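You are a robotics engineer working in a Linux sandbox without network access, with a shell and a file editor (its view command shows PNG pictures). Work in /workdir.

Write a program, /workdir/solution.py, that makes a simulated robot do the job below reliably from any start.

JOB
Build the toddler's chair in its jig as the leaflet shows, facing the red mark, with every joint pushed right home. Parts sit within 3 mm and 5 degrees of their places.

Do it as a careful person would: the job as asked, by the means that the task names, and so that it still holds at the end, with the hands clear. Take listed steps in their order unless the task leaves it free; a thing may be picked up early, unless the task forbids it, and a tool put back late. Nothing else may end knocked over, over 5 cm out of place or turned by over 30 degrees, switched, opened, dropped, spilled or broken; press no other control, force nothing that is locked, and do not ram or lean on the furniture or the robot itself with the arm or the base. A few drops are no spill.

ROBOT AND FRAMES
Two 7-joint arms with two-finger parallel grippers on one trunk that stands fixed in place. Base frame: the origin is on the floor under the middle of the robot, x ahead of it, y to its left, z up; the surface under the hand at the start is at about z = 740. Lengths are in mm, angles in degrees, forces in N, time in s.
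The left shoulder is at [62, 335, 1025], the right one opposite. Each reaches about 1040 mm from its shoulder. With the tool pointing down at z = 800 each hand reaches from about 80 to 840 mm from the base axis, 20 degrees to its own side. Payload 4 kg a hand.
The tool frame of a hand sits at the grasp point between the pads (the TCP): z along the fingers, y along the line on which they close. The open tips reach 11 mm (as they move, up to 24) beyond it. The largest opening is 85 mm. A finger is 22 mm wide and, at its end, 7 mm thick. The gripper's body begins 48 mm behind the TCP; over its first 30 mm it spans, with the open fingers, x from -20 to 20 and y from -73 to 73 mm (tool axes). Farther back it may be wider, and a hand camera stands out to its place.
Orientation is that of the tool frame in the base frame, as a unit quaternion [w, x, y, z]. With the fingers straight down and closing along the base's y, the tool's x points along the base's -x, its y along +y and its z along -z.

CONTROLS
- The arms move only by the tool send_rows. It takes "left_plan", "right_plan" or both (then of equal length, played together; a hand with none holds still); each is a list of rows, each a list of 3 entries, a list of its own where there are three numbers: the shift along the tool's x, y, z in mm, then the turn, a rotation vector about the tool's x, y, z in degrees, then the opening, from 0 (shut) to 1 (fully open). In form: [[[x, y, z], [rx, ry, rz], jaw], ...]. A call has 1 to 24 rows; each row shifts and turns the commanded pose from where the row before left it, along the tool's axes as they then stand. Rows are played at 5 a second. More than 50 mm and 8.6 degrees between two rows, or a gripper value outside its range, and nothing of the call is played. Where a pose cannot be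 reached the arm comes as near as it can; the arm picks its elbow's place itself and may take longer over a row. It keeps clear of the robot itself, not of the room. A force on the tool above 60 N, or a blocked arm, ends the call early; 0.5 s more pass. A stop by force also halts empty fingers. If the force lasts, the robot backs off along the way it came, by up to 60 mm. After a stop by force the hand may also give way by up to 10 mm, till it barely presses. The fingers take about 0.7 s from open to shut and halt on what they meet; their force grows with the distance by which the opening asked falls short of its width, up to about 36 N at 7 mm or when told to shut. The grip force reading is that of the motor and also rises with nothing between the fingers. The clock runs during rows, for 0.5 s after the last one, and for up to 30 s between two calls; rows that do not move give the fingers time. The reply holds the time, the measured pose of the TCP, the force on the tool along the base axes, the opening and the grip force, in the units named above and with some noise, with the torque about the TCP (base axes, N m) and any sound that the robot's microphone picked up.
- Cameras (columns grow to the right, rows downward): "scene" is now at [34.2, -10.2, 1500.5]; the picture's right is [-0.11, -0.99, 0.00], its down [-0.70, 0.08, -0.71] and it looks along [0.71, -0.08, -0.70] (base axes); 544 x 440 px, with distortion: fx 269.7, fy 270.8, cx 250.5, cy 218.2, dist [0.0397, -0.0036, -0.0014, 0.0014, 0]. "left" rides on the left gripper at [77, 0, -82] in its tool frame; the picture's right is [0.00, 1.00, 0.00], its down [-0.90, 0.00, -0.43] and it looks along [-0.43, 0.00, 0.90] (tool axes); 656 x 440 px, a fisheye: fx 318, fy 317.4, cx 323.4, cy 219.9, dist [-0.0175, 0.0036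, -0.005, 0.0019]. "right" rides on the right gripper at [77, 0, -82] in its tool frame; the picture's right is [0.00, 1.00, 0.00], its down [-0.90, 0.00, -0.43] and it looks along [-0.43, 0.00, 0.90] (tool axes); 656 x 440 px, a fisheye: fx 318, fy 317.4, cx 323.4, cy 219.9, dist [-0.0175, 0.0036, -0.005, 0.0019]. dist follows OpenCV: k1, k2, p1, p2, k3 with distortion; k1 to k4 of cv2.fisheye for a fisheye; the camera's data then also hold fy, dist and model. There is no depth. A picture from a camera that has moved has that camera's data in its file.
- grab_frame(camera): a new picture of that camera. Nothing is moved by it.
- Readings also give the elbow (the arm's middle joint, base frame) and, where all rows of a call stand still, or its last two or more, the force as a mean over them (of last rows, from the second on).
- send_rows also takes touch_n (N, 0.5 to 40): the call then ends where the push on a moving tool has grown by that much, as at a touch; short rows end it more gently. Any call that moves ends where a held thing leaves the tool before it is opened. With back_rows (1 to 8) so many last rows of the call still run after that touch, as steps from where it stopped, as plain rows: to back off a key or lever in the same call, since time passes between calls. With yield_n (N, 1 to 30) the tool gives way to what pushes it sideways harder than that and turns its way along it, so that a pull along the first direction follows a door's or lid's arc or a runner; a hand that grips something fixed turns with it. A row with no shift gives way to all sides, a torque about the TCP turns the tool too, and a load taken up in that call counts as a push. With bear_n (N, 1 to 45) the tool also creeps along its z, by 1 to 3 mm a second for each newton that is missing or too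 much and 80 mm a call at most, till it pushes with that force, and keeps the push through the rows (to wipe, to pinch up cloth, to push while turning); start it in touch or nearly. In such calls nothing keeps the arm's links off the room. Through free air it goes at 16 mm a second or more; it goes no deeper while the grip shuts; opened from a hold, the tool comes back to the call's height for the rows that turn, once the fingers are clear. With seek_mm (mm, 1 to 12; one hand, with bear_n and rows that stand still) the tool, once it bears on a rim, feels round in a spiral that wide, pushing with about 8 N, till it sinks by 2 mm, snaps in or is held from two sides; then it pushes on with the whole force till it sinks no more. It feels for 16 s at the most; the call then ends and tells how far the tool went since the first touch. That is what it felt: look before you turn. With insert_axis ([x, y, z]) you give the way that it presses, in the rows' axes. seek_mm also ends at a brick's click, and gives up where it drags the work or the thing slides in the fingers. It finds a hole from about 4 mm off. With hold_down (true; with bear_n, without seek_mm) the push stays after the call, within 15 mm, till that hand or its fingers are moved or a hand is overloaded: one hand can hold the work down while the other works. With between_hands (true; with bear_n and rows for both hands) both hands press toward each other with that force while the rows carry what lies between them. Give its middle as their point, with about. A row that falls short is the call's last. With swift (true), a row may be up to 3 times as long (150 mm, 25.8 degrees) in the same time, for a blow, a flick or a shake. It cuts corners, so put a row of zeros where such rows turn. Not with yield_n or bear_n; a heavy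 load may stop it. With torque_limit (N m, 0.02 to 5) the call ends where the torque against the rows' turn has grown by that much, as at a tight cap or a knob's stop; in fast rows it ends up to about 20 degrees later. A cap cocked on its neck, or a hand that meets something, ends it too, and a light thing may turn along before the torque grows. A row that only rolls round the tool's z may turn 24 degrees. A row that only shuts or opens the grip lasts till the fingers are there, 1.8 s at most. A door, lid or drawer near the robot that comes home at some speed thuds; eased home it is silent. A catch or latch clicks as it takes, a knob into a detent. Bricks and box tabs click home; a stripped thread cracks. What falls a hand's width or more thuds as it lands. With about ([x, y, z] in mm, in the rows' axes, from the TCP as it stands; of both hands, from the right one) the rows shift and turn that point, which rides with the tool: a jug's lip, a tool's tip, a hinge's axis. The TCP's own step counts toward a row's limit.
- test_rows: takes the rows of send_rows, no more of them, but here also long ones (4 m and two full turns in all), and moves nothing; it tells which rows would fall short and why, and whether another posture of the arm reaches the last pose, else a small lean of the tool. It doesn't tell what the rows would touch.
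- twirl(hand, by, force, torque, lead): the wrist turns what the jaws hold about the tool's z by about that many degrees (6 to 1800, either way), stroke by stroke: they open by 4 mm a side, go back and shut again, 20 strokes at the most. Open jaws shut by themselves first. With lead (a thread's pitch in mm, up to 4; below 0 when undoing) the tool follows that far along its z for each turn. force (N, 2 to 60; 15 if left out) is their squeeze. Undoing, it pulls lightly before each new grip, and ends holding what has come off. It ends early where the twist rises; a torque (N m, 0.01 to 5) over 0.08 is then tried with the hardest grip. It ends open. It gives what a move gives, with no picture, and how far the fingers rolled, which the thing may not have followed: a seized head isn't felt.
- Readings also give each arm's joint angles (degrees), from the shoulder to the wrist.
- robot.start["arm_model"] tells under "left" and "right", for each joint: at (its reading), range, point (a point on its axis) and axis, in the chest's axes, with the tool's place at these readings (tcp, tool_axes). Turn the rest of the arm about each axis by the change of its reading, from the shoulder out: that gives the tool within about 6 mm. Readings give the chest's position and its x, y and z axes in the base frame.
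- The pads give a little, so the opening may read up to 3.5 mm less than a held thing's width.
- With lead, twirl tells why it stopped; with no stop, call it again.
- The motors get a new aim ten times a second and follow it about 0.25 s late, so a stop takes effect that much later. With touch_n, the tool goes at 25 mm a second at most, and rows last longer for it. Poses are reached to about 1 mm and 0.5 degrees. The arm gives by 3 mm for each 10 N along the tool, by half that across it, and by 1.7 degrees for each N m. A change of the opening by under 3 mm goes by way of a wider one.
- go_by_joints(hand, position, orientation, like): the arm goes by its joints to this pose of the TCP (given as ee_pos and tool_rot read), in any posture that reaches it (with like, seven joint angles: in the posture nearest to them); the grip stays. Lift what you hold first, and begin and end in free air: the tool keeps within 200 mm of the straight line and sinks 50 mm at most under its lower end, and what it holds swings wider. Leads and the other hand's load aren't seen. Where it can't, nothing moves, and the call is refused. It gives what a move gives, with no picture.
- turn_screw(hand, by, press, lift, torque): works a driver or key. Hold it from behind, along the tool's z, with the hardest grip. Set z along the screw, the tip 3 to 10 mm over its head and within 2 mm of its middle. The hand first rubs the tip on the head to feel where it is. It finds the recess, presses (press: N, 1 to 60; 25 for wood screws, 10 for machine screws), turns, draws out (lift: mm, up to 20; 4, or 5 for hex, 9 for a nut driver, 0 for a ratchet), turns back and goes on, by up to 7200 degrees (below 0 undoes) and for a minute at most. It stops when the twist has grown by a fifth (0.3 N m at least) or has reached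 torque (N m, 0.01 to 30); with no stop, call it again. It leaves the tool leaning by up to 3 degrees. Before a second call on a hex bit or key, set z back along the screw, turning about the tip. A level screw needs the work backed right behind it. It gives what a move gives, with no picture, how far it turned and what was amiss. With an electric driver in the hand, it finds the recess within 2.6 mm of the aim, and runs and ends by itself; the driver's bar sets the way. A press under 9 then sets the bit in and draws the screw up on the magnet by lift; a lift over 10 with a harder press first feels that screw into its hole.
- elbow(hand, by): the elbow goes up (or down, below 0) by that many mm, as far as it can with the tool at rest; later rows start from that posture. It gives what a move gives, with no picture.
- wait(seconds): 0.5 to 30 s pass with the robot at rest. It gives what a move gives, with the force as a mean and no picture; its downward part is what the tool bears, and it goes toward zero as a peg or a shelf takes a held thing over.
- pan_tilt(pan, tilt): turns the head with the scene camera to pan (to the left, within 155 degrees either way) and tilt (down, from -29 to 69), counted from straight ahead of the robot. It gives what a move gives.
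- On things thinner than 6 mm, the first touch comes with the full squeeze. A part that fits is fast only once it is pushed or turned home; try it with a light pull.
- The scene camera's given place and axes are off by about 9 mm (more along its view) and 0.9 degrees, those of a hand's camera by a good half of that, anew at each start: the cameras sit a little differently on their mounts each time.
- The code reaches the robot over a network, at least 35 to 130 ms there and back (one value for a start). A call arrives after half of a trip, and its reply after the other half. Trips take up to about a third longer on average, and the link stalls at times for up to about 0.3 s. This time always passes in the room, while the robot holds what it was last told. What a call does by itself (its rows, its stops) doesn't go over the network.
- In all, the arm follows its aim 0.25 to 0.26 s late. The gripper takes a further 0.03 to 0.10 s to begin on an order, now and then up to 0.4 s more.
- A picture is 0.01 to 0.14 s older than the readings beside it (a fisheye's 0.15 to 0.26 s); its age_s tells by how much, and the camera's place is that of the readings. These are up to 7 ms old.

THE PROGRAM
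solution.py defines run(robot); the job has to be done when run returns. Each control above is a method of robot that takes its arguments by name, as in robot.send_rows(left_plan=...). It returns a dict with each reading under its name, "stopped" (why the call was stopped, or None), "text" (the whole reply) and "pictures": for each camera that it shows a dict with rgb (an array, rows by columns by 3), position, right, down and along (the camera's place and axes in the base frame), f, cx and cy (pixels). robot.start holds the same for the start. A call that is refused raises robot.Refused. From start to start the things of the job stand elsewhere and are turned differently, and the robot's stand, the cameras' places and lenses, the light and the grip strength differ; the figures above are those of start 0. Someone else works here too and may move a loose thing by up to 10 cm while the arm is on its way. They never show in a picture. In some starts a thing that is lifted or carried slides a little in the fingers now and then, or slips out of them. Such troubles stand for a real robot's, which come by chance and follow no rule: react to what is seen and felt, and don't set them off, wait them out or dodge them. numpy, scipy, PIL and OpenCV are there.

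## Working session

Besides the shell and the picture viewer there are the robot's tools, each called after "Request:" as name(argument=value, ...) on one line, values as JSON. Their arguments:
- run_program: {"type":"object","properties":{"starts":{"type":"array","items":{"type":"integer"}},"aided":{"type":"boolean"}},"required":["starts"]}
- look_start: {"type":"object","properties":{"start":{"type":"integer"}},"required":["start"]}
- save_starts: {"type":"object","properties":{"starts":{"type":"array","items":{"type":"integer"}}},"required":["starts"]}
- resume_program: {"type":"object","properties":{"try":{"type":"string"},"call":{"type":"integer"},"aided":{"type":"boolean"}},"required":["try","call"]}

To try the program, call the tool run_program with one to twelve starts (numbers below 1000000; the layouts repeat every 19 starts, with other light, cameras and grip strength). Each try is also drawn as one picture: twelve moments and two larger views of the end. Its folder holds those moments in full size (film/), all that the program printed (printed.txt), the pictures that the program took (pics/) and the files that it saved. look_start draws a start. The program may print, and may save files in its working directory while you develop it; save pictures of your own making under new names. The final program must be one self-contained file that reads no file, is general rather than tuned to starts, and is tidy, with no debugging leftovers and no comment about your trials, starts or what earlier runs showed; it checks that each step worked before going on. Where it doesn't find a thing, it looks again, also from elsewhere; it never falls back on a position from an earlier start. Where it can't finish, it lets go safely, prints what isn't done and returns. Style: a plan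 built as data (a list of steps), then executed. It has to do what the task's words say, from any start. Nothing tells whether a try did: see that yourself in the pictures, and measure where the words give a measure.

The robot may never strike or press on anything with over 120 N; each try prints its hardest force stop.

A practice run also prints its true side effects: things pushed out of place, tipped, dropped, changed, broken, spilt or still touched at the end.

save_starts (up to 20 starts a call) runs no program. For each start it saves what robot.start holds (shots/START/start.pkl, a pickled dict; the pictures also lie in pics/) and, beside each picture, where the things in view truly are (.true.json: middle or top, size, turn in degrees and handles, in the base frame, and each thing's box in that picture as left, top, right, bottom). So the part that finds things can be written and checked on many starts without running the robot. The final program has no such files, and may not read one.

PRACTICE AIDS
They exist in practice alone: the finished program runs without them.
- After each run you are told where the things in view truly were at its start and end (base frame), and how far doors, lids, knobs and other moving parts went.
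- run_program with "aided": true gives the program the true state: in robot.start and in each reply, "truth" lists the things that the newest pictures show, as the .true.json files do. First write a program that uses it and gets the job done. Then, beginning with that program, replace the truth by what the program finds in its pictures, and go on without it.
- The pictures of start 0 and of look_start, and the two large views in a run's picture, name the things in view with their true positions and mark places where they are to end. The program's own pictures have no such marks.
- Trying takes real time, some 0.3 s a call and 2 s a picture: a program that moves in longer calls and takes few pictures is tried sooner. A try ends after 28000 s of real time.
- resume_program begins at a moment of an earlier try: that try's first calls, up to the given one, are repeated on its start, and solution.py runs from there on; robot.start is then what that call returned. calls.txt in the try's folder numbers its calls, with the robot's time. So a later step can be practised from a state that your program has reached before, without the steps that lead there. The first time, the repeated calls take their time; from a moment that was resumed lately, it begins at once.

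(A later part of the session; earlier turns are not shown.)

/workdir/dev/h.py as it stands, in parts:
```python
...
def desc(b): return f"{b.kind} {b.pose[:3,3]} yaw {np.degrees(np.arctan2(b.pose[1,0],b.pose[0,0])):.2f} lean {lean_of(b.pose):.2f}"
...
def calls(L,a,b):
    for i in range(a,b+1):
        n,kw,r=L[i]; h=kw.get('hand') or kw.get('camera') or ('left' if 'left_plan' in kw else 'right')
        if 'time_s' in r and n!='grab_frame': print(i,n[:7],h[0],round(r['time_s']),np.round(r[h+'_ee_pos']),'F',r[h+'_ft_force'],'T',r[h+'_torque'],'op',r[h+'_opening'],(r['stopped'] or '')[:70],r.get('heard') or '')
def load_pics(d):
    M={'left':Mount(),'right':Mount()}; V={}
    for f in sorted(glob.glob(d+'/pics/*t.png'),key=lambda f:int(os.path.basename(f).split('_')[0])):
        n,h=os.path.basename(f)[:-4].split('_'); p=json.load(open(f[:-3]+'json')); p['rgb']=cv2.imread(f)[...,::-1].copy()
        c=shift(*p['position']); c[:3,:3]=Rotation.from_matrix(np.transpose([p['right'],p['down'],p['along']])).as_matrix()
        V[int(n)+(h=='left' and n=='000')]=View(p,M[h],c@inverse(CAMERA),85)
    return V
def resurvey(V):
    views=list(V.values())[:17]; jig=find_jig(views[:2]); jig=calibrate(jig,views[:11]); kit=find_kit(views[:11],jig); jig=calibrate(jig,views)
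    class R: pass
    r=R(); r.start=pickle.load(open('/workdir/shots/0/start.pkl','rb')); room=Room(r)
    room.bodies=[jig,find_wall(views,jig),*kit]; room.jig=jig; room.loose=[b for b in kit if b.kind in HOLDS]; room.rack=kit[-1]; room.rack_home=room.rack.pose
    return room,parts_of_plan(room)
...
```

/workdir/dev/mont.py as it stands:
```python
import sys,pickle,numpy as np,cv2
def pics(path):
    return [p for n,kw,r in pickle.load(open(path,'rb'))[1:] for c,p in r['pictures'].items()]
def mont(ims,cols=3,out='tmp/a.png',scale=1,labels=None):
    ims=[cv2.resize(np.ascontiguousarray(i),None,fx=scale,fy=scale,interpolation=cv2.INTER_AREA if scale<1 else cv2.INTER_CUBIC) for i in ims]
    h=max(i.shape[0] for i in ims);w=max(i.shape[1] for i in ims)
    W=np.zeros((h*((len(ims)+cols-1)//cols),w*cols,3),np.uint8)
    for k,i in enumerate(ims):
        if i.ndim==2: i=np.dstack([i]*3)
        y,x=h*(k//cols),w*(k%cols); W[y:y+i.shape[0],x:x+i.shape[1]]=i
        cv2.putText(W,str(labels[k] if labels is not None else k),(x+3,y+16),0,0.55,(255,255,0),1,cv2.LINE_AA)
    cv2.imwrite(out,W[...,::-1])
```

View /workdir/tmp/a.png

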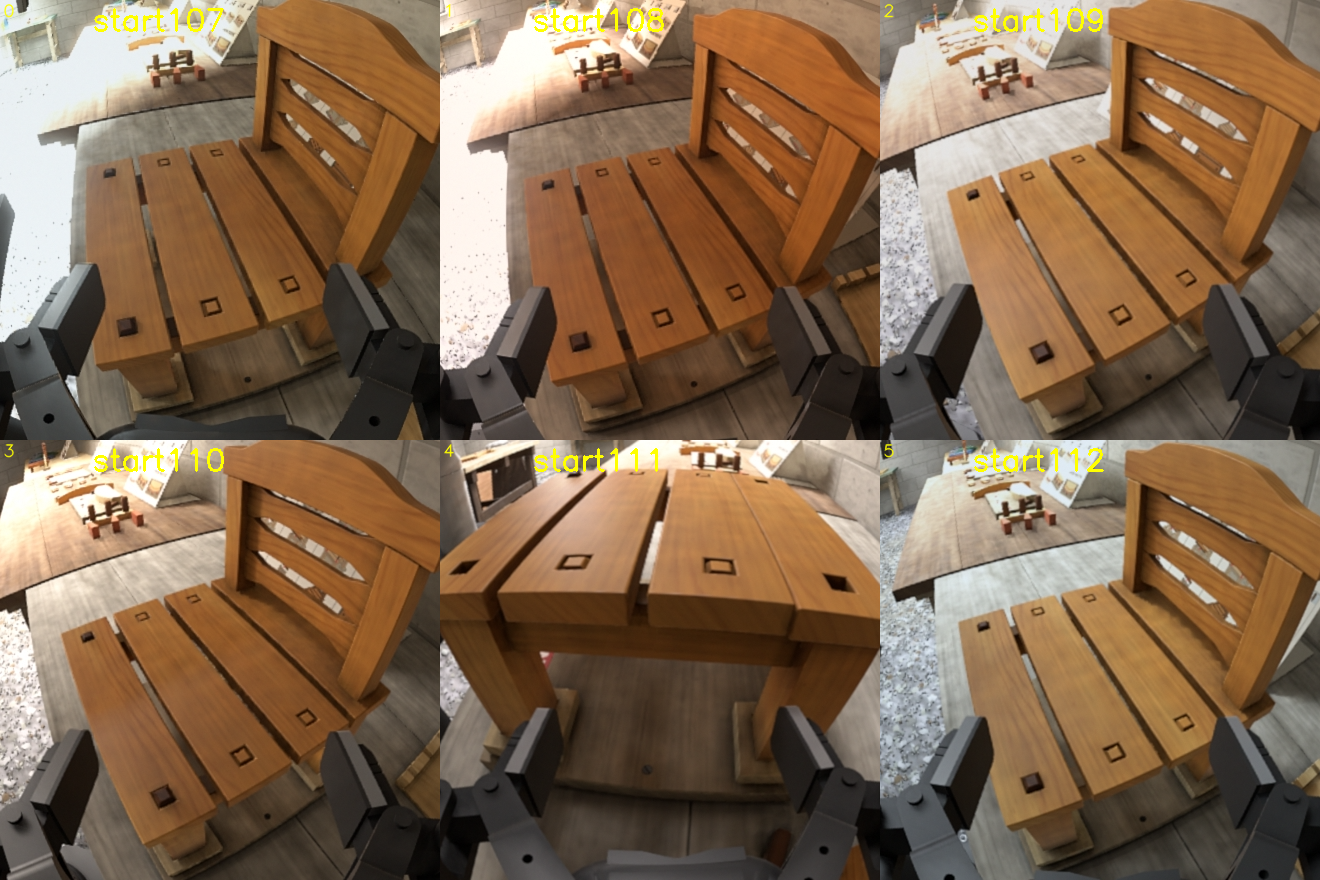

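```bash
cd /workdir; cat src/i_look.py
```

```text
# ---------------------------------------------------------------------------- looking round

# Views over the table: how far beyond the jig, how far to the hand's side of it, and the slant.
SURVEY = {"left": [(-90, 330, 0), (210, 330, -10), (290, 100, -20)],
          "right": [(-140, 0, 5), (-130, 330, 0), (100, 460, 0), (290, 380, -15), (290, 100, -15), (0, 170, 0)]}
# Close views of the jig: how far before its middle, distance, heading and slant.
CLOSE_VIEWS = [(40, 250, 270, 35), (0, 260, 180, 0), (40, 230, 90, 25)]


def look_from(hand, tools):
    """A list with the view from the first of these tool poses that the hand can safely get to."""
    if not hand.other.load:
        hand.other.park()
    if hand.opening < 75:
        hand.park()
    for stance in filter(None, map(hand.stance, tools)):
        if hand.gap_at(stance.joints) > 15:
            with contextlib.suppress(Refused):
                hand.travel(stance)
                return [hand.look()]
    return []


def look_down(hand, x, y, slant=0.0, z=TABLE_Z + 20):
    """A list with a view of a spot from above, as near to that slant as reach and room allow."""
    tries = itertools.product((0, 50, 100), (380, 450, 320, 520), (0, -15, -30))
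    return look_from(hand, (looking_at([x, y - np.sign(y) * inward, z], distance, 180, slant + more)
                            for inward, distance, more in tries))


def slanted_looks(target, headings, slants=(45, 30)):
    """Tool poses whose camera looks at a spot toward one of the headings, either way up."""
    for slant, distance, heading, over in itertools.product(slants, (300, 370, 440), headings, (180, 0)):
        yield looking_at(target, distance, heading + over, -slant if over else slant)


def look_across(hand, target):
    """A list with a view of a spot from the side."""
    bearing = heading_of(target - shoulder_of(hand.side))
    return look_from(hand, slanted_looks(target, [bearing - hand.side * by for by in (30, 60, 0)]))


def look_at_face(hand, body, yaw):
    """A list with a view of one side of a leg or a post, at the height of its slots or its groove."""
    pose = body.pose @ turn(z=yaw)
    spot = apply(pose, [np.mean(MOUTHS[body.kind][0][:2], 0)])
    tools = slanted_looks(spot[0], heading_of(-pose[:3, 0]) + np.array([0, -30, 30, -55, 55]), (45, 32, 22))
    return look_from(hand, (tool for tool in tools
                            if not any(other.hides((tool @ CAMERA)[:3, 3], spot)[0] for other in hand.room.bodies)))


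def look_over_table(room, centre):
    return [view for hand in room.hands[::-1] for beyond, aside, slant in SURVEY[hand.name]
            for view in look_down(hand, centre[0] + beyond, centre[1] + hand.side * aside, slant)]


def look_round(room, height):
    """Views of the chair from both sides, aimed at that height over the jig."""
    return [view for hand in room.hands for view in look_across(hand, room.jig.middle + height * UP)]


def survey(room):
    """Finds the jig, calibrates the hand cameras on it, and finds the kit."""
    unseen = Shape([box((300, 1200), 800, (TABLE_Z, TABLE_Z + 220))], 500)
    room.bodies = [Body("unseen", unseen, np.eye(4))]
    views = [hand.view_of(room.robot.start["pictures"][hand.name]) for hand in room.hands]
    jig = find_jig(views) or find_jig(look_over_table(room, (550, 0)))
    if jig is None:
        raise Trouble("the jig is nowhere to be seen")
    for offset in ((0, 0), (60, 50)):
        views += look_over_table(room, jig.middle[:2] + offset)
        jig = calibrate(jig, views)
        kit = find_kit(views, jig)
        if len(kit) > sum(count for _, count, _ in KIT):
            break
    room.bodies = [jig, find_wall(views, jig), *kit]
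    for hand in room.hands:
        for before, distance, heading, slant in CLOSE_VIEWS:
            spot, heading = jig.middle - [before, 0, 0], hand.side * heading
            views += look_from(hand, [looking_at(spot, distance + more, heading, slant) for more in (0, 40, 80)])
    jig.pose = calibrate(jig, views).pose
    for body in kit:
        body.pose = fit(body, views, [2, 2, 0, 0, 0, 2], room.besides(body)).pose
        if body.kind in ("post", "peg") and kit[0].kind == "stand":
            # Its square hole tells how such a part is turned better than its own short edges do.
            body.pose = body.pose @ turn(z=(heading_of((inverse(body.pose) @ kit[0].pose)[:3, 0]) + 45) % 90 - 45)
    room.jig, room.views = jig, views
    room.loose = [body for body in kit if body.kind in HOLDS]
    room.holders = [body.at(body.pose) for body in kit if body.kind in ("post", "peg")]
    room.rack = next((body for body in kit if body.kind == "rack"), None)
    room.rack_home = room.rack and room.rack.pose
    note('survey', len(views), len(kit), jig.pose[:3, 3], [h.mount.error for h in room.hands], round(agreement(jig, views)[0], 2))


def still_there(body, views, others, least=0.35):
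    """False if the views show that a body is not at or very near its known place."""
    share, amount = agreement(body, views, others)
    if share > least or amount < 60:
        return True
    return agreement(fit(body, views, [1.5, 1.5, 0.3, 3, 3, 1], others, (3, 2, 2)), views, others)[0] > least + 0.15


def which_way_round(hand, body, others):
    """The body or a lookalike of it; where the views at hand leave that open, its sides are looked at."""
    views = [view for view in hand.room.views if agreement(body, [view], others)[0] > 0.45]
    for looker, yaw in itertools.product((hand, hand.other), (0, 90, 180, 270)):
        if abs((body.pose @ turn(z=yaw))[2, 0]) < 0.8 and in_doubt(body, views, others):
            more = look_at_face(looker, body, yaw)
            note('DOUBT', body.kind, yaw, len(more))
            views += more
            hand.room.views += more
    return identify(body, views, others, 0.4)


def review(hand, body):
    """Measures a part anew before it is gripped; if it or a neighbour has gone, that counts as lost."""
    room, view, others = hand.room, hand.look(), hand.room.besides(body)
    level, yaw = abs(body.pose[2, :3]).max() > 0.9999, 3 * (body.kind != "peg" or lean_of(body.pose) > 45)
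    seen = fit(body, [view], [3, 3, 0, 0, 0, yaw] if level else [1, 1, 0.2, 0.2, 0.2, 1], others)
    note('seen', off(seen.pose, body.pose), np.round(agreement(seen, [view], others), 2).tolist())
    if norm(seen.middle - body.middle) < 8:
        body.pose = seen.pose
    for other in room.loose:
        if norm(other.middle - body.middle) < 230 and not still_there(other, [view], room.besides(other)):
            note('NOT THERE', other.kind, other.middle, agreement(other, [view], room.besides(other)))
            room.lose(other)
    if not room.lost and len(lookalikes(body)) > 1:
        room.views.append(view)
        seen = which_way_round(hand, body, others)
        if seen.kind == body.kind:
            body.pose = seen.pose


def follow(room, holder, views, offset=(0, 0, 0)):
    """Moves the rack or the stand, with its parts, to where the views show it on the way to offset, if they do."""
    group = room.group_of(holder)
    others, whole = room.besides(*group), joined(group)
    guesses = [whole.at(shift(*guess)) for guess in np.linspace(offset, 0, int(norm(offset) / 20 + 1.9))]
    options = [whole] + [settle(guess, views, [12, 15, 0, 0, 0, 12], others, tries=800) for guess in guesses]
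    options = [fit(option, views, [2, 2, 0, 0, 0, 2], others) for option in options]
    seen = max(options, key=lambda option: evidence(option, views, others))
    note('rack', holder.kind, off(seen.pose @ holder.pose, shift(*offset) @ holder.pose), np.round(agreement(seen, views, others), 2).tolist(), round(evidence(seen, views, others)), round(evidence(whole, views, others)))
    shown = evidence(seen, views, others) > 25
    if shown and (holder is room.rack or max(offset_of(seen.pose @ holder.pose, holder.pose)) > 3):
        for body in group if holder is room.rack else group + room.holders:
            body.pose = seen.pose @ body.pose
    return shown


def find_rack(hand, offset=(0, 0, 0)):
    """Looks where the rack stands, which may be anywhere on the way to offset."""
    room, views = hand.room, [hand.look()]
    x, y, _ = room.rack.middle + offset
    for aside, slant in ((0, -15), (130, 0), (-130, 0)):
        if follow(room, room.rack, views, offset):
            return
        views += look_down(hand, x, y + aside, slant)
    recover(room, views)
    if not follow(room, room.rack, views, offset):
        raise Stuck("the rack is not where it should be")


def recover(room, views):
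    """Finds in the views the lost parts, and any loose or lately built part that something has moved."""
    latest = list(room.built.values())[-4:]
    doubted = [body for body in room.loose if not still_there(body, views, room.besides(body))]
    doubted += [body for body in latest if not still_there(body, views, room.besides(body), 0.25)]
    known, jostled = room.besides(*doubted), []
    for body in itertools.chain(room.lost + doubted, jostled):
        if body not in room.lost: note('NOT THERE', body.kind, body.middle, np.round(agreement(body, views, known), 2).tolist())
        if body in doubted and still_there(body, views, known) and not clashes(body, known):
            known.append(body)
        elif seen := (find_in_stand(body, room.holders, views, known)
                      or find_stray(body, views, known, room.vain_searches * (body in room.lost))):
            note('FOUND', seen.kind, seen.middle, seen.middle - body.middle, 'lean', round(lean_of(seen.pose)), np.round(agreement(seen, views, known), 2).tolist(), truth_off(seen))
            jostled += [other for other in clashes(seen, known) if other not in jostled]
            known = [other for other in known if other not in jostled] + [seen]
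            room.remove(body)
            room.lay(seen)
        elif body in room.built.values():
            known.append(body)
        else:
            room.lose(body)
    room.views = views


def search(room):
    """Looks for the lost parts round where they last were, and then over the whole table."""
    x, y, _ = room.lost[0].middle + [60 * room.vain_searches, 0, 0]
    note('== search', room.lost[0].kind, room.lost[0].middle, state=state_of(room))
    hand = room.hands[int(y > room.jig.middle[1])]
    views = [view for beyond, aside, slant in ((-40, 0, -25), (0, 130, 0), (40, 0, 15), (0, -130, 0))
             for view in look_down(hand, x + beyond, y + aside, slant)]
    for holder in (body for body in room.bodies if body.kind in ("rack", "stand")):
        follow(room, holder, views)
    recover(room, views)
    if room.lost:
        views = views + look_over_table(room, room.jig.middle + 50 * room.vain_searches) + look_round(room, 0)
        recover(room, views)
    room.vain_searches = (room.vain_searches + 1) * bool(room.lost)
    if room.lost:
        raise Stuck(f"a {room.lost[0].kind} is nowhere to be seen")
```

```bash
cd /workdir; cat src/f_hand.py; grep -n -i "leaflet" src/*.py
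```

```text
# ---------------------------------------------------------------------------- moving

CREEP = 0.44  # mm in each row for each newton that a bearing tool lacks


class Trouble(Exception):
    """A step went wrong in a way that a new look and a new plan may mend."""


class Stuck(Trouble):
    """A step went wrong in a way that is likely to come again."""


class Refused(Trouble):
    """The robot did not take a call."""


class Misheld(Trouble):
    """The hand cannot set the part in as it now sits in the fingers."""


class Slipped(Trouble):
    """The held part has left the fingers; body is where it last was."""

    def __init__(self, body):
        super().__init__(f"the {body.kind} slipped out of the fingers")
        self.body = body


@dataclass(eq=False)
class Stance:
    """A tool pose with the joint angles that reach it."""
    tool: np.ndarray
    joints: np.ndarray


@dataclass(eq=False)
class Grasp:
    """The tool's pose in the frame of a part, and the part's width there."""
    pose: np.ndarray
    width: float
    cost: float = 0.0


class Room:
    """What is known to be where, and the robot's latest readings."""

    def __init__(self, robot):
        self.robot, self.readings = robot, robot.start
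        self.jig, self.rack, self.rack_home, self.views = None, None, None, []
        self.bodies, self.loose, self.lost, self.holders = [], [], [], []
        self.built, self.done, self.stops, self.misses = {}, set(), [], []
        self.vain_searches = self.bumps = 0
        self.hands = [Hand(self, name) for name in ("right", "left")]

    def call(self, control, **arguments):
        try:
            reply = getattr(self.robot, control)(**arguments)
        except self.robot.Refused as refusal:
            raise Refused(f"{control} was refused: {refusal}") from None
        if "time_s" in reply:
            self.readings = reply
        return reply

    def besides(self, *bodies):
        return [body for body in self.bodies if body not in bodies]

    def group_of(self, holder):
        """The rack or the stand, and the parts that stand in it, the farthest first."""
        held = [body for body in self.loose if body is not holder and lean_of(body.pose) < 8
                and holder.distance(apply(body.pose, box(0.7 * body.shape.high[0], 0, 0))).min() < 3]
        return [holder, *sorted(held, key=lambda body: -body.middle[0])]

    def remove(self, body):
        self.bodies, self.loose, self.lost = ([other for other in bodies if other is not body]
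                                              for bodies in (self.bodies, self.loose, self.lost))
        self.built = {name: other for name, other in self.built.items() if other is not body}

    def lay(self, body):
        self.bodies.append(body)
        self.loose.append(body)

    def lose(self, body):
        self.remove(body)
        self.lost.append(body)

    def gap(self, points, bodies, most=40.0):
        return gap_to(points, bodies, min(most, points[:, 2].min() - TABLE_Z))


class Hand:
    """One arm with its gripper and camera. load is the held part, placed in the tool frame."""

    def __init__(self, room, name):
        self.room, self.name, self.side = room, name, SIDE[name]
        self.mount = Mount()
        self.rest = np.array([-20.0 * (self.side > 0), -10, 0, 105, 0, 85, 0])
        self.aim, self.jaw, self.load = self.tool, self.opening / 85, None

    def reading(self, what):
        return np.array(self.room.readings[f"{self.name}_{what}"], float)

    @property
    def tool(self):
        pose = shift(*self.reading("ee_pos"))
        pose[:3, :3] = Rotation.from_quat(np.roll(self.reading("tool_rot"), -1)).as_matrix()
        return pose

    @property
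    def joints(self):
        return self.reading("joint angles")

    @property
    def opening(self):
        return float(np.clip(self.reading("opening"), 0, 85))

    @property
    def held(self):
        return self.load.at(self.tool @ self.load.pose)

    @held.setter
    def held(self, body):
        self.load = body.at(inverse(self.tool) @ body.pose)

    @property
    def grasp(self):
        return Grasp(inverse(self.load.pose), self.opening)

    @property
    def other(self):
        return next(hand for hand in self.room.hands if hand is not self)

    def stance(self, tool):
        """A stance for the tool pose with the elbow as high as may be; None if out of reach."""
        if norm(tool[:3, 3] - WRIST_TO_TCP * tool[:3, 2] - shoulder_of(self.side)) < UPPER_ARM + FOREARM:
            for swivel in (0, -20, 20, -40):
                joints = joints_for(self.side, tool, swivel)
                if joints is not None:
                    return Stance(tool, joints)
        return None

    def arm_gap(self, joints, bodies, other_joints):
        """How far the arm's links stay from the bodies, the table, the trunk and the other arm."""
        (tool, links), (other_tool, others) = arm_at(self.side, joints), arm_at(-self.side, other_joints)
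        palms = [apply(pose, [[0, 0, -110], [0, 0, -50]]) for pose in (tool, other_tool)]
        girth = np.r_[np.full(len(links), 55), 110, 80]
        apart = norm(np.vstack([links, palms[0]])[:, None] - np.vstack([others, palms[1]]), axis=2)
        return min(self.room.gap(links, bodies, 120) - 60, norm(links[:, :2], axis=1).min() - TRUNK_RADIUS,
                   (apart - girth - girth[:, None]).min())

    def probes(self):
        points = probes_of(hand_shape(round(self.opening)))
        return np.vstack([points, apply(self.load.pose, probes_of(self.load.shape))]) if self.load else points

    def gap_at(self, joints):
        """How far the arm, the hand and its load stay from everything else at these joint angles."""
        room, points = self.room, apply(arm_at(self.side, joints)[0], self.probes())
        bodies = room.bodies + ([self.other.held] if self.other.load else [])
        return min(room.gap(points, bodies), max(gap_to(points, room.lost), 3),
                   self.arm_gap(joints, bodies, self.other.joints))

    def _move(self, control, **arguments):
        """Makes a call that moves this hand and tells whether it ended at a touch."""
        stopped = self.room.call(control, **arguments)["stopped"]
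        if stopped:
            self.aim = self.tool
        if self.load and (self.opening < 3 or "left the tool" in (stopped or "")):
            fallen, self.load = self.held, None
            raise Slipped(fallen)
        if stopped and "touch_n" not in arguments:
            if "left the tool" in stopped:
                raise Trouble(stopped)
            self.room.bumps += 1
            raise Stuck(stopped)
        return bool(stopped)

    def rows(self, rows, **options):
        return self._move("send_rows", **{f"{self.name}_plan": rows}, **options)

    def line(self, goal, step=25.0, **options):
        """Moves the tool straight to goal; tells whether a touch ended the move."""
        start = self.aim
        way, twist = goal[:3, 3] - start[:3, 3], turn_of(inverse(start) @ goal)
        count = int(min(24, max(norm(way) / step, norm(twist) / 4) + 1))
        rows = [[(way @ (start @ turn(*twist * i / count))[:3, :3] / count).tolist(),
                 (twist / count).tolist(), self.jaw] for i in range(count)]
        touched = self.rows(rows, **options)
        share = (self.tool[:3, 3] - start[:3, 3]) @ way / (way @ way + 1e-6) if touched else 1.0
        self.aim = shift(*way * share) @ start @ turn(*twist * np.clip(share, 0, 1))
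        return touched

    def stay(self, count, **options):
        self.rows([[[0, 0, 0], [0, 0, 0], self.jaw]] * count, **options)

    def grip(self, opening):
        """Sets the fingers to an opening in mm; zero grips as hard as they can."""
        if abs(self.jaw - opening / 85) > 0.01:
            self.jaw = opening / 85
            self.stay(2)

    def bear(self, force, count):
        """Creeps straight down for that many rows, pushing with that force at the most; returns the way made."""
        start = self.tool
        self.stay(count, bear_n=float(force), insert_axis=(-start[2, :3]).tolist())
        self.aim = shift(z=self.tool[2, 3] - self.aim[2, 3]) @ self.aim
        return start[2, 3] - self.tool[2, 3]

    def sink(self, z, force):
        """Lets the tool creep down to height z, which is steadier than a move by rows; False if it is held up."""
        idle = 0
        while idle < 5 and (way := self.tool[2, 3] - z) > 0.8:
            count = int(min(np.ceil(min(way, 60) / (CREEP * force)), 24))
            gone = self.bear(np.clip(way / (CREEP * count), 1, force), count)
            idle = idle + count if gone < 0.4 else 0
        if idle:
            self.bear(1, 5)
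        return not idle

    def swing(self, stance):
        """Goes to a stance along a straight line in the joint angles."""
        quaternion = np.roll(Rotation.from_matrix(stance.tool[:3, :3]).as_quat(), 1)
        self._move("go_by_joints", hand=self.name, position=stance.tool[:3, 3].tolist(),
                   orientation=quaternion.tolist(), like=stance.joints.tolist())
        self.aim = stance.tool

    def travel(self, goal):
        """Goes to a stance; after a refusal or a bump, by another way than the shortest."""
        for refusals in range(4):
            routes = list(itertools.islice(Router(self).routes(goal), 3 * (refusals + self.room.bumps) + 1))
            if not routes:
                break
            with contextlib.suppress(Refused):
                for stance in routes[-1]:
                    self.swing(stance)
                return
        raise Refused(f"the {self.name} arm has no clear way")

    def park(self):
        """Takes the arm up and back, out of the other's way, and opens the fingers if they are empty."""
        joints = np.r_[self.rest[:6], np.clip(self.joints[6], -150, 150)]
        if abs(joints - self.joints).max() > 12:
            self.travel(Stance(arm_at(self.side, joints)[0], joints))
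        if not self.load:
            self.grip(85)

    def view_of(self, picture):
        view = View(picture, self.mount, self.tool, self.opening)
        if self.other.load:
            view.blockers.append(Body("hand", hand_shape(round(self.other.opening)), self.other.tool))
        return view

    def look(self):
        """A picture taken after the arm has come to rest."""
        self.room.call("wait", seconds=0.5)
        return self.view_of(self.room.call("grab_frame", camera=self.name)["pictures"][self.name])


class Router:
    """Finds ways for an arm, as lists of joint angles, that keep clear of everything known."""

    def __init__(self, hand):
        self.hand, self.probes, self.gap = hand, hand.probes(), functools.cache(hand.gap_at)

    def tool(self, joints):
        return arm_at(self.hand.side, joints)[0]

    def clear(self, start, end, slope):
        """Whether the gap grows by slope per mm of way from both ends, till it is ample."""
        ends = [apply(self.tool(joints), self.probes) for joints in (start, end)]
        length = max(norm(ends[1] - ends[0], axis=1).max(), 2 * abs(np.subtract(end, start)).max())
        shares = np.linspace(0, 1, int(length / 12) + 3)[1:-1]
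        at_start, at_end = (min(0.7 * self.gap(joints), self.gap(joints)) - 1 for joints in (start, end))
        needs = np.minimum(at_start + slope * length * shares, at_end + slope * length * (1 - shares))
        needs = np.maximum(needs, np.minimum(length * (0.5 - abs(shares - 0.5)) - 50, 2))
        return all(self.gap(tuple(start + share * np.subtract(end, start))) > min(need, 25)
                   for share, need in zip(shares, needs))

    def raised(self, joints, height):
        """The joint angles with the tool that much higher: straight up if it can, else from the shoulder."""
        stance = self.hand.stance(shift(z=height) @ self.tool(joints))
        if stance and abs(stance.joints - joints).max() < 60:
            return stance.joints
        return np.clip(joints + height / 10 * np.array([0, -1, 0, 0.5, 0, 0.5, 0]), -JOINT_LIMITS, JOINT_LIMITS)

    def arcs(self, start, end):
        """The straight way, and ever higher ones."""
        marks = start, (start + end) / 2, end
        floors = [self.tool(joints)[2, 3] for joints in marks]
        options = [[]] + [[self.raised(joints, by)] for by in (40, 90) for joints in (start, end)]
        for level in max(floors[::2]) + np.array([5, 50, 110, 180, 260]):
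            a, b, c = (self.raised(joints, max(0, level - floor)) for joints, floor in zip(marks, floors))
            options += [[a], [c], [b], [a, c], [a, b, c]]
        for slope, stops in itertools.product((0.15, 0.03), options):
            path = [tuple(joints) for joints in (start, *stops, end)]
            if all(self.gap(joints) > 8 for joints in path[1:-1]):
                if all(self.clear(*stretch, slope) for stretch in zip(path, path[1:])):
                    yield stops

    def detours(self, start, end):
        """Ways found by random steps from both ends."""
        chance, ends = np.random.default_rng(2), (start, end)
        trees = [[[tuple(end)]] for end in ends]
        for i in range(600):
            own, other = trees[i % 2], trees[1 - i % 2]
            path = own[chance.integers(len(own))][:3]
            step = chance.normal([0, -4, 0, 0, 0, 0, 0], [8, 6, 3, 8, 8, 10, 12]) * chance.uniform(0.2, 1.6)
            joints = tuple(path[-1] + step + chance.uniform(0, 0.6) ** 2 * (ends[1 - i % 2] - path[-1]))
            bent = (np.abs(joints) < JOINT_LIMITS).all() and min(joints[3], joints[5]) > 14
            over_table = not self.hand.load or self.tool(joints)[0, 3] > min(self.tool(end)[0, 3] for end in ends) - 20
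            if bent and over_table and self.gap(joints) > 8 and self.clear(path[-1], joints, 0.03):
                own.append(path + [joints])
                for rest in other[:1] + other[:0:-1][:4]:
                    if self.clear(joints, rest[-1], 0.03):
                        stops = (path + [joints] + rest[::-1])[1:-1]
                        yield np.array(stops[::-1] if i % 2 else stops)

    def stages(self, start, end):
        """The robot bends a swing to keep a load from tilting; short stages hold it to the way that was checked."""
        ups = [self.tool(start + share * (end - start))[2, :3] for share in np.linspace(0, 1, 5)]
        tilt = np.degrees(norm(ups - unit(np.linspace(ups[0], ups[-1], 5)), axis=1).max())
        return np.linspace(start, end, int(np.sqrt(tilt / 3.5)) + 2 if self.hand.load else 2)[1:]

    def routes(self, goal):
        """Lists of stances that lead to goal, the best first."""
        ends = self.hand.joints, goal.joints
        for stops in itertools.chain(self.arcs(*ends), self.detours(*ends)):
            path = [ends[0], *stops, ends[1]]
            stops = [joints for start, end in zip(path, path[1:]) for joints in self.stages(start, end)]
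            yield [Stance(self.tool(joints), joints) for joints in stops[:-1]] + [goal]


src/a_geometry.py:1:"""Builds the toddler's chair in its jig, step by step as the leaflet shows.
src/b_parts.py:95:    "leaflet": Shape([apply(shift(z=1.4) @ turn(y=25), box((0, 2), 210, (0, 297)))], 6),
src/b_parts.py:103:       ("plain rail", 2, 0), ("top rail", 1, 0), ("board", 4, 0), ("peg", 2, 26), ("leaflet", 1, 0)]
src/b_parts.py:107:                  "plain rail": [34], "top rail": [32], "board": [16], "peg": [52], "leaflet": [4]}
src/d_search.py:34:        colour = {"jig": 0.0, "leaflet": 0.0, "stand": 0.3}.get(body.kind, 1.0)
src/d_search.py:35:        period = 360 if lean_of(body.pose) > 45 else 90 if body.kind in SQUARE + ("jig", "leaflet") else 180
```

```bash
cd /workdir; export OMP_NUM_THREADS=1; ls runs/042_start111 runs/042_start111/film; cat > tmp/t1.py <<'E'
exec(open('dev/h.py').read())
V=load_pics('runs/042_start111'); room,steps=resurvey(V)
for b in room.bodies: print(desc(b))
pickle.dump([(b.kind,b.pose) for b in room.bodies],open('tmp/r111.pkl','wb'))
T={}
for l in open('runs/042_start111/calls.txt'):
    pass
print(l)
E
python tmp/t1.py; head -5 runs/042_start111/calls.txt
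```

```text
runs/042_start111:
calls.txt
film
film.png
pics
printed.txt
solution.py

runs/042_start111/film:
00_0s.png
01_44s.png
02_145s.png
03_208s.png
04_332s.png
05_456s.png
06_702s.png
07_995s.png
08_1267s.png
09_1488s.png
10_1832s.png
11_2063s.png
jig [529.27   3.45 740.56] yaw 0.03 lean 0.00
wall [ 529.27 -610.55    0.  ] yaw 0.00 lean 0.00
stand [ 665.01 -425.87  740.  ] yaw 1.25 lean 0.00
post [ 762.85 -423.3   746.  ] yaw 92.42 lean 0.00
post [ 698.11 -425.    746.  ] yaw 0.73 lean 0.00
leg [ 465.68 -418.71  740.  ] yaw 126.10 lean 0.00
leg [ 387.26 -285.48  740.  ] yaw 118.44 lean 0.00
leg [ 414.58 -526.2   740.  ] yaw 44.07 lean 0.00
leg [ 381.46 -396.64  740.  ] yaw -111.84 lean 0.00
slat [ 759.79 -269.13  748.  ] yaw -90.16 lean 0.00
slat [ 671.14 -268.71  748.  ] yaw -90.15 lean 0.00
slat [ 715.53 -269.3   748.  ] yaw -90.02 lean 0.00
pinned rail [ 584.29 -248.82  740.  ] yaw 85.38 lean 0.00
pinned rail [796.92 -88.7  740.  ] yaw -56.33 lean 0.00
plain rail [ 491.57 -280.84  740.  ] yaw 57.46 lean 0.00
plain rail [ 731.12 -515.03  740.  ] yaw 1.44 lean 0.00
top rail [742.   291.17 740.  ] yaw -87.66 lean 0.00
board [391.66 306.6  740.  ] yaw 88.35 lean 0.00
board [472.18 311.61 740.  ] yaw 87.80 lean 0.00
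board [674.07 315.05 740.  ] yaw -87.07 lean 0.00
board [592.03 313.86 740.  ] yaw -89.88 lean 0.00
peg [ 623.09 -426.77  766.  ] yaw 5.89 lean 0.00
leaflet [794.52 250.14 740.  ] yaw 0.91 lean 0.00
rack [ 715.49 -269.05  740.  ] yaw -90.16 lean 0.00
968 2062.7 s go_by_joints

1 6.4 s go_by_joints
2 13.7 s go_by_joints
3 14.7 s wait
4 14.8 s grab_frame
5 16.9 s go_by_joints
```

```bash
cd /workdir; export OMP_NUM_THREADS=1; cat dev/mont.py; awk '$2>680 && $2<1010' runs/042_start111/calls.txt | awk '{printf "%s:%d:%s ", $1,$2,substr($4,1,4)}'; ls runs/042_start111/pics | grep png | tr '\n' ' '; cat src/d_search.py | head -90
```

```text
import sys,pickle,numpy as np,cv2
def pics(path):
    return [p for n,kw,r in pickle.load(open(path,'rb'))[1:] for c,p in r['pictures'].items()]
def mont(ims,cols=3,out='tmp/a.png',scale=1,labels=None):
    ims=[cv2.resize(np.ascontiguousarray(i),None,fx=scale,fy=scale,interpolation=cv2.INTER_AREA if scale<1 else cv2.INTER_CUBIC) for i in ims]
    h=max(i.shape[0] for i in ims);w=max(i.shape[1] for i in ims)
    W=np.zeros((h*((len(ims)+cols-1)//cols),w*cols,3),np.uint8)
    for k,i in enumerate(ims):
        if i.ndim==2: i=np.dstack([i]*3)
        y,x=h*(k//cols),w*(k%cols); W[y:y+i.shape[0],x:x+i.shape[1]]=i
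        cv2.putText(W,str(labels[k] if labels is not None else k),(x+3,y+16),0,0.55,(255,255,0),1,cv2.LINE_AA)
    cv2.imwrite(out,W[...,::-1])
370:684:go_b 371:686:send 372:702:go_b 373:703:wait 374:703:grab 375:705:send 376:706:go_b 377:708:send 378:709:send 379:712:send 380:713:go_b 381:716:go_b 382:719:go_b 383:721:send 384:726:go_b 385:727:wait 386:727:grab 387:730:go_b 388:731:wait 389:731:grab 390:734:go_b 391:735:wait 392:735:grab 393:745:go_b 394:746:wait 395:746:grab 396:748:go_b 397:749:wait 398:749:grab 399:754:go_b 400:755:wait 401:755:grab 402:758:go_b 403:762:go_b 404:763:wait 405:763:grab 406:768:go_b 407:769:wait 408:769:grab 409:771:go_b 410:772:wait 411:772:grab 412:774:go_b 413:775:wait 414:776:grab 415:780:go_b 416:781:wait 417:781:grab 418:783:go_b 419:784:wait 420:784:grab 421:793:go_b 422:795:go_b 423:796:wait 424:796:grab 425:797:go_b 426:801:go_b 427:813:go_b 428:814:wait 429:814:grab 430:846:go_b 431:852:go_b 432:859:go_b 433:862:go_b 434:863:wait 435:863:grab 436:864:go_b 437:870:go_b 438:871:wait 439:871:grab 440:874:go_b 441:875:wait 442:875:grab 443:878:go_b 444:879:wait 445:879:grab 446:893:go_b 447:909:go_b 448:910:wait 449:910:grab 450:912:send 451:913:go_b 452:915:send 453:917:send 454:919:send 455:921:go_b 456:923:go_b 457:924:wait 458:924:grab 459:926:go_b 460:929:send 461:930:send 462:931:send 463:932:send 464:934:send 465:935:go_b 466:938:send 467:939:send 468:945:go_b 469:951:go_b 470:957:go_b 471:958:go_b 472:960:send 473:961:wait 474:961:grab 475:963:send 476:965:go_b 477:966:go_b 478:968:send 479:969:send 480:971:send 481:973:go_b 482:978:go_b 483:980:send 484:985:go_b 485:986:wait 486:986:grab 487:991:go_b 488:992:wait 489:992:grab 490:995:go_b 491:996:wait 492:996:grab 493:998:go_b 494:999:wait 495:999:grab 000_left.png 000_right.png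 000_scene.png 006_left.png 009_left.png 013_left.png 018_right.png 022_right.png 025_right.png 029_right.png 033_right.png 036_right.png 040_right.png 044_right.png 048_right.png 053_left.png 056_left.png 060_left.png 065_right.png 076_right.png 090_right.png 093_right.png 1002_right.png 1006_right.png 1010_right.png 1014_right.png 1018_right.png 1027_left.png 104_right.png 117_right.png 120_right.png 131_right.png 144_right.png 147_right.png 158_right.png 171_right.png 175_right.png 180_right.png 183_right.png 186_right.png 189_right.png 194_right.png 207_right.png 220_right.png 223_right.png 233_right.png 247_right.png 250_right.png 260_right.png 272_right.png 277_right.png 287_right.png 299_right.png 304_left.png 313_left.png 326_left.png 330_left.png 340_left.png 349_left.png 359_left.png 368_left.png 376_left.png 386_left.png 395_left.png 406_left.png 416_right.png 428_left.png 431_left.png 434_left.png 438_left.png 441_left.png 444_left.png 448_right.png 451_right.png 454_right.png 457_right.png 460_right.png 463_right.png 468_right.png 473_left.png 480_left.png 484_left.png 487_left.png 490_left.png 495_right.png 504_right.png 521_right.png 533_left.png 536_left.png 540_left.png 543_left.png 546_left.png 557_left.png 560_left.png 563_left.png 566_left.png 569_left.png 572_left.png 575_left.png 580_right.png 584_right.png 587_right.png 590_right.png 593_right.png 596_right.png 600_right.png 605_left.png 610_left.png 620_right.png 623_right.png 626_right.png 629_right.png 633_left.png 643_left.png 646_left.png 649_left.png 652_left.png 655_left.png 658_left.png 661_left.png 666_right.png 669_right.png 672_right.png 675_right.png 679_right.png 682_right.png 691_left.png 695_left.png 699_left.png 703_left.png 707_left.png 711_left.png 716_left.png 722_right.png 726_right.png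 730_right.png 734_right.png 738_right.png 742_right.png 746_right.png 754_left.png 758_left.png 762_left.png 766_left.png 770_left.png 774_left.png 778_left.png 782_left.png 788_right.png 793_right.png 797_right.png 801_right.png 805_right.png 809_right.png 813_right.png 820_left.png 824_left.png 829_left.png 833_left.png 837_left.png 841_left.png 845_left.png 849_left.png 855_right.png 859_right.png 863_right.png 867_right.png 871_right.png 875_right.png 887_left.png 891_left.png 895_left.png 899_left.png 903_left.png 907_left.png 911_left.png 917_right.png 921_right.png 925_right.png 929_right.png 933_right.png 937_right.png 944_right.png 951_left.png 957_right.png 970_right.png 974_right.png 980_left.png 984_left.png 988_left.png 994_right.png 998_right.png # ---------------------------------------------------------------------------- finding things

class TopView:
    """Level slices through a patch of the room, put together from several views."""
    CELL = 2.0

    def __init__(self, views, centre, half_size):
        self.views, self.slices = views, {}
        self.grid = self.cells(*half_size) + centre

    def cells(self, half_x, half_y):
        x, y = (self.CELL * np.arange(-(half // self.CELL), half // self.CELL + 1) for half in (half_x, half_y))
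        return np.stack(np.meshgrid(x, y), -1)

    def slice_at(self, z):
        """The edges and the wood colour that the views agree on at height z."""
        z = round(z)
        if z not in self.slices:
            points = np.dstack([self.grid, np.full(self.grid.shape[:2], z)])
            total, weights = 0.0, 0.0
            for view in self.views:
                pixels = view.project(points)
                steep = np.clip(unit(view.eye - points)[..., 2] - 0.35, 0, 1)
                weight = (sample(view.clear, pixels) * steep)[..., None]
                total += weight * np.dstack([edge_field(sample(view.tone, pixels)), sample(view.wood, pixels)])
                weights += weight
            mean = (total / (weights + 0.1)).astype(np.float32)
            mean[..., 2] **= 2
            self.slices[z] = cv2.split(mean)
        return self.slices[z]

    def search(self, body, levels, count):
        """A body that is given resting at x = y = 0, at its likeliest places."""
        colour = {"jig": 0.0, "leaflet": 0.0, "stand": 0.3}.get(body.kind, 1.0)
        period = 360 if lean_of(body.pose) > 45 else 90 if body.kind in SQUARE + ("jig", "leaflet") else 180
        span = norm(apply(body.pose, body.shape.corners)[:, :2], axis=1).max()
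        cells = self.cells(span + 10, span + 10)
        sections = [np.clip(0.5 - body.distance(np.dstack([cells, np.full(cells.shape[:2], z - 2.5)])) / 3, 0, 1)
                    for z in levels]
        best, best_yaw = np.full(self.grid.shape[:2], -9.0), np.zeros(self.grid.shape[:2])
        for yaw in np.linspace(-period / 2, period / 2, int(np.radians(period) * span / 5) + 3, endpoint=False):
            warp = cv2.getRotationMatrix2D((len(cells) // 2,) * 2, -yaw, 1)
            merit = 0.0
            for z, section in zip(levels, sections):
                inside = cv2.warpAffine(section, warp, section.shape)
                rim = cv2.dilate(inside, np.ones((7, 7))) - inside
                edges = edge_field(np.dstack([0.15 * inside] * 2))
                kernels = [*cv2.split(edges / norm(edges, axis=2).sum()),
                           colour * (inside / inside.sum() - 0.5 * rim / rim.sum())]
                merit += sum(cv2.filter2D(layer, -1, kernel, borderType=cv2.BORDER_CONSTANT)
                             for layer, kernel in zip(self.slice_at(z), kernels)) / len(levels)
            best_yaw[merit > best] = yaw
            best = np.maximum(best, merit)
        peaks = np.argwhere(best == cv2.dilate(best, np.ones((13, 13))))
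        peaks = sorted(map(tuple, peaks), key=lambda cell: -best[cell])[:count]
        return [body.at(shift(*self.grid[cell]) @ turn(z=best_yaw[cell]) @ body.pose) for cell in peaks]


def mean_colour(points, views, layer, bodies=()):
    """The mean of a colour layer of the views over those of the points that they see."""
    values = [sample(getattr(view, layer), view.project(points))[view.sees(points, bodies)] for view in views]
    values = np.concatenate(values)
    return values.sum() / (len(values) + 1)


def facing_the_mark(jig, views):
    """The jig turned so that its -x side has the red mark, and how red that side is."""
    mark = np.array([(x, y, PLATE + 1) for x in (-128, -118, -108) for y in range(-45, 46, 5)])
    turned = [jig.at(jig.pose @ turn(z=yaw)) for yaw in (0, 90, 180, 270)]
    redness = [mean_colour(apply(body.pose, mark), views, "red") for body in turned]
    return turned[int(np.argmax(redness))], max(redness)


def find_jig(views):
    """The jig as the best single view shows it, or None."""
    found, best = None, 0.3
    for view in views:
        sought = part("jig", shift(z=TABLE_Z))
        levels = [TABLE_Z + PLATE + SOCKET]
        for jig in TopView([view], (620, 0), (360, 560)).search(sought, levels, 2):
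            jig = fit(jig, [view], [10, 10, 10, 1, 1, 5])
            jig, redness = facing_the_mark(jig, [view])
            merit, amount = agreement(jig, [view])
            if redness > 0.1 and merit * amount / (amount + 100) > best:
                found, best = jig.at(levelled(jig.pose, TABLE_Z)), merit * amount / (amount + 100)
    return found


def calibrate(jig, views):
    """Sets the errors of the cameras' mounts so that all views agree on the jig, and returns it."""
```

View /workdir/runs/042_start111/film.png

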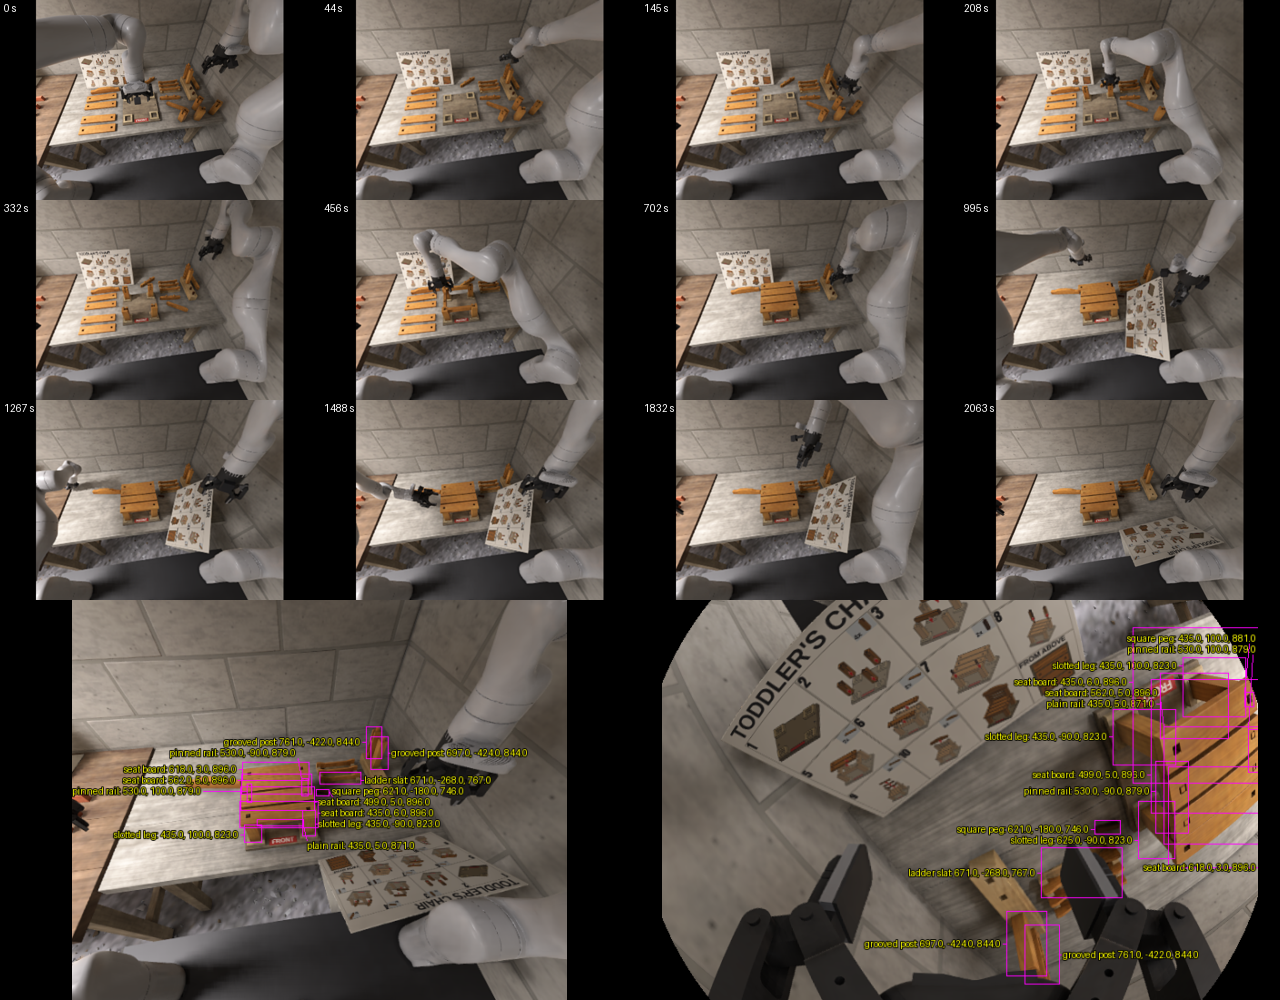

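```bash
cd /workdir; cat > tmp/t2.py <<'E'
exec(open('dev/mont.py').read())
import glob,os
F=sorted(glob.glob('runs/042_start111/pics/*t.png'),key=lambda f:int(os.path.basename(f).split('_')[0]))
F=[f for f in F if 400<=int(os.path.basename(f).split('_')[0])<=546]
mont([cv2.imread(f)[...,::-1] for f in F],5,scale=0.5,labels=[os.path.basename(f) for f in F])
E
python tmp/t2.py
```

```text
(no output)
```

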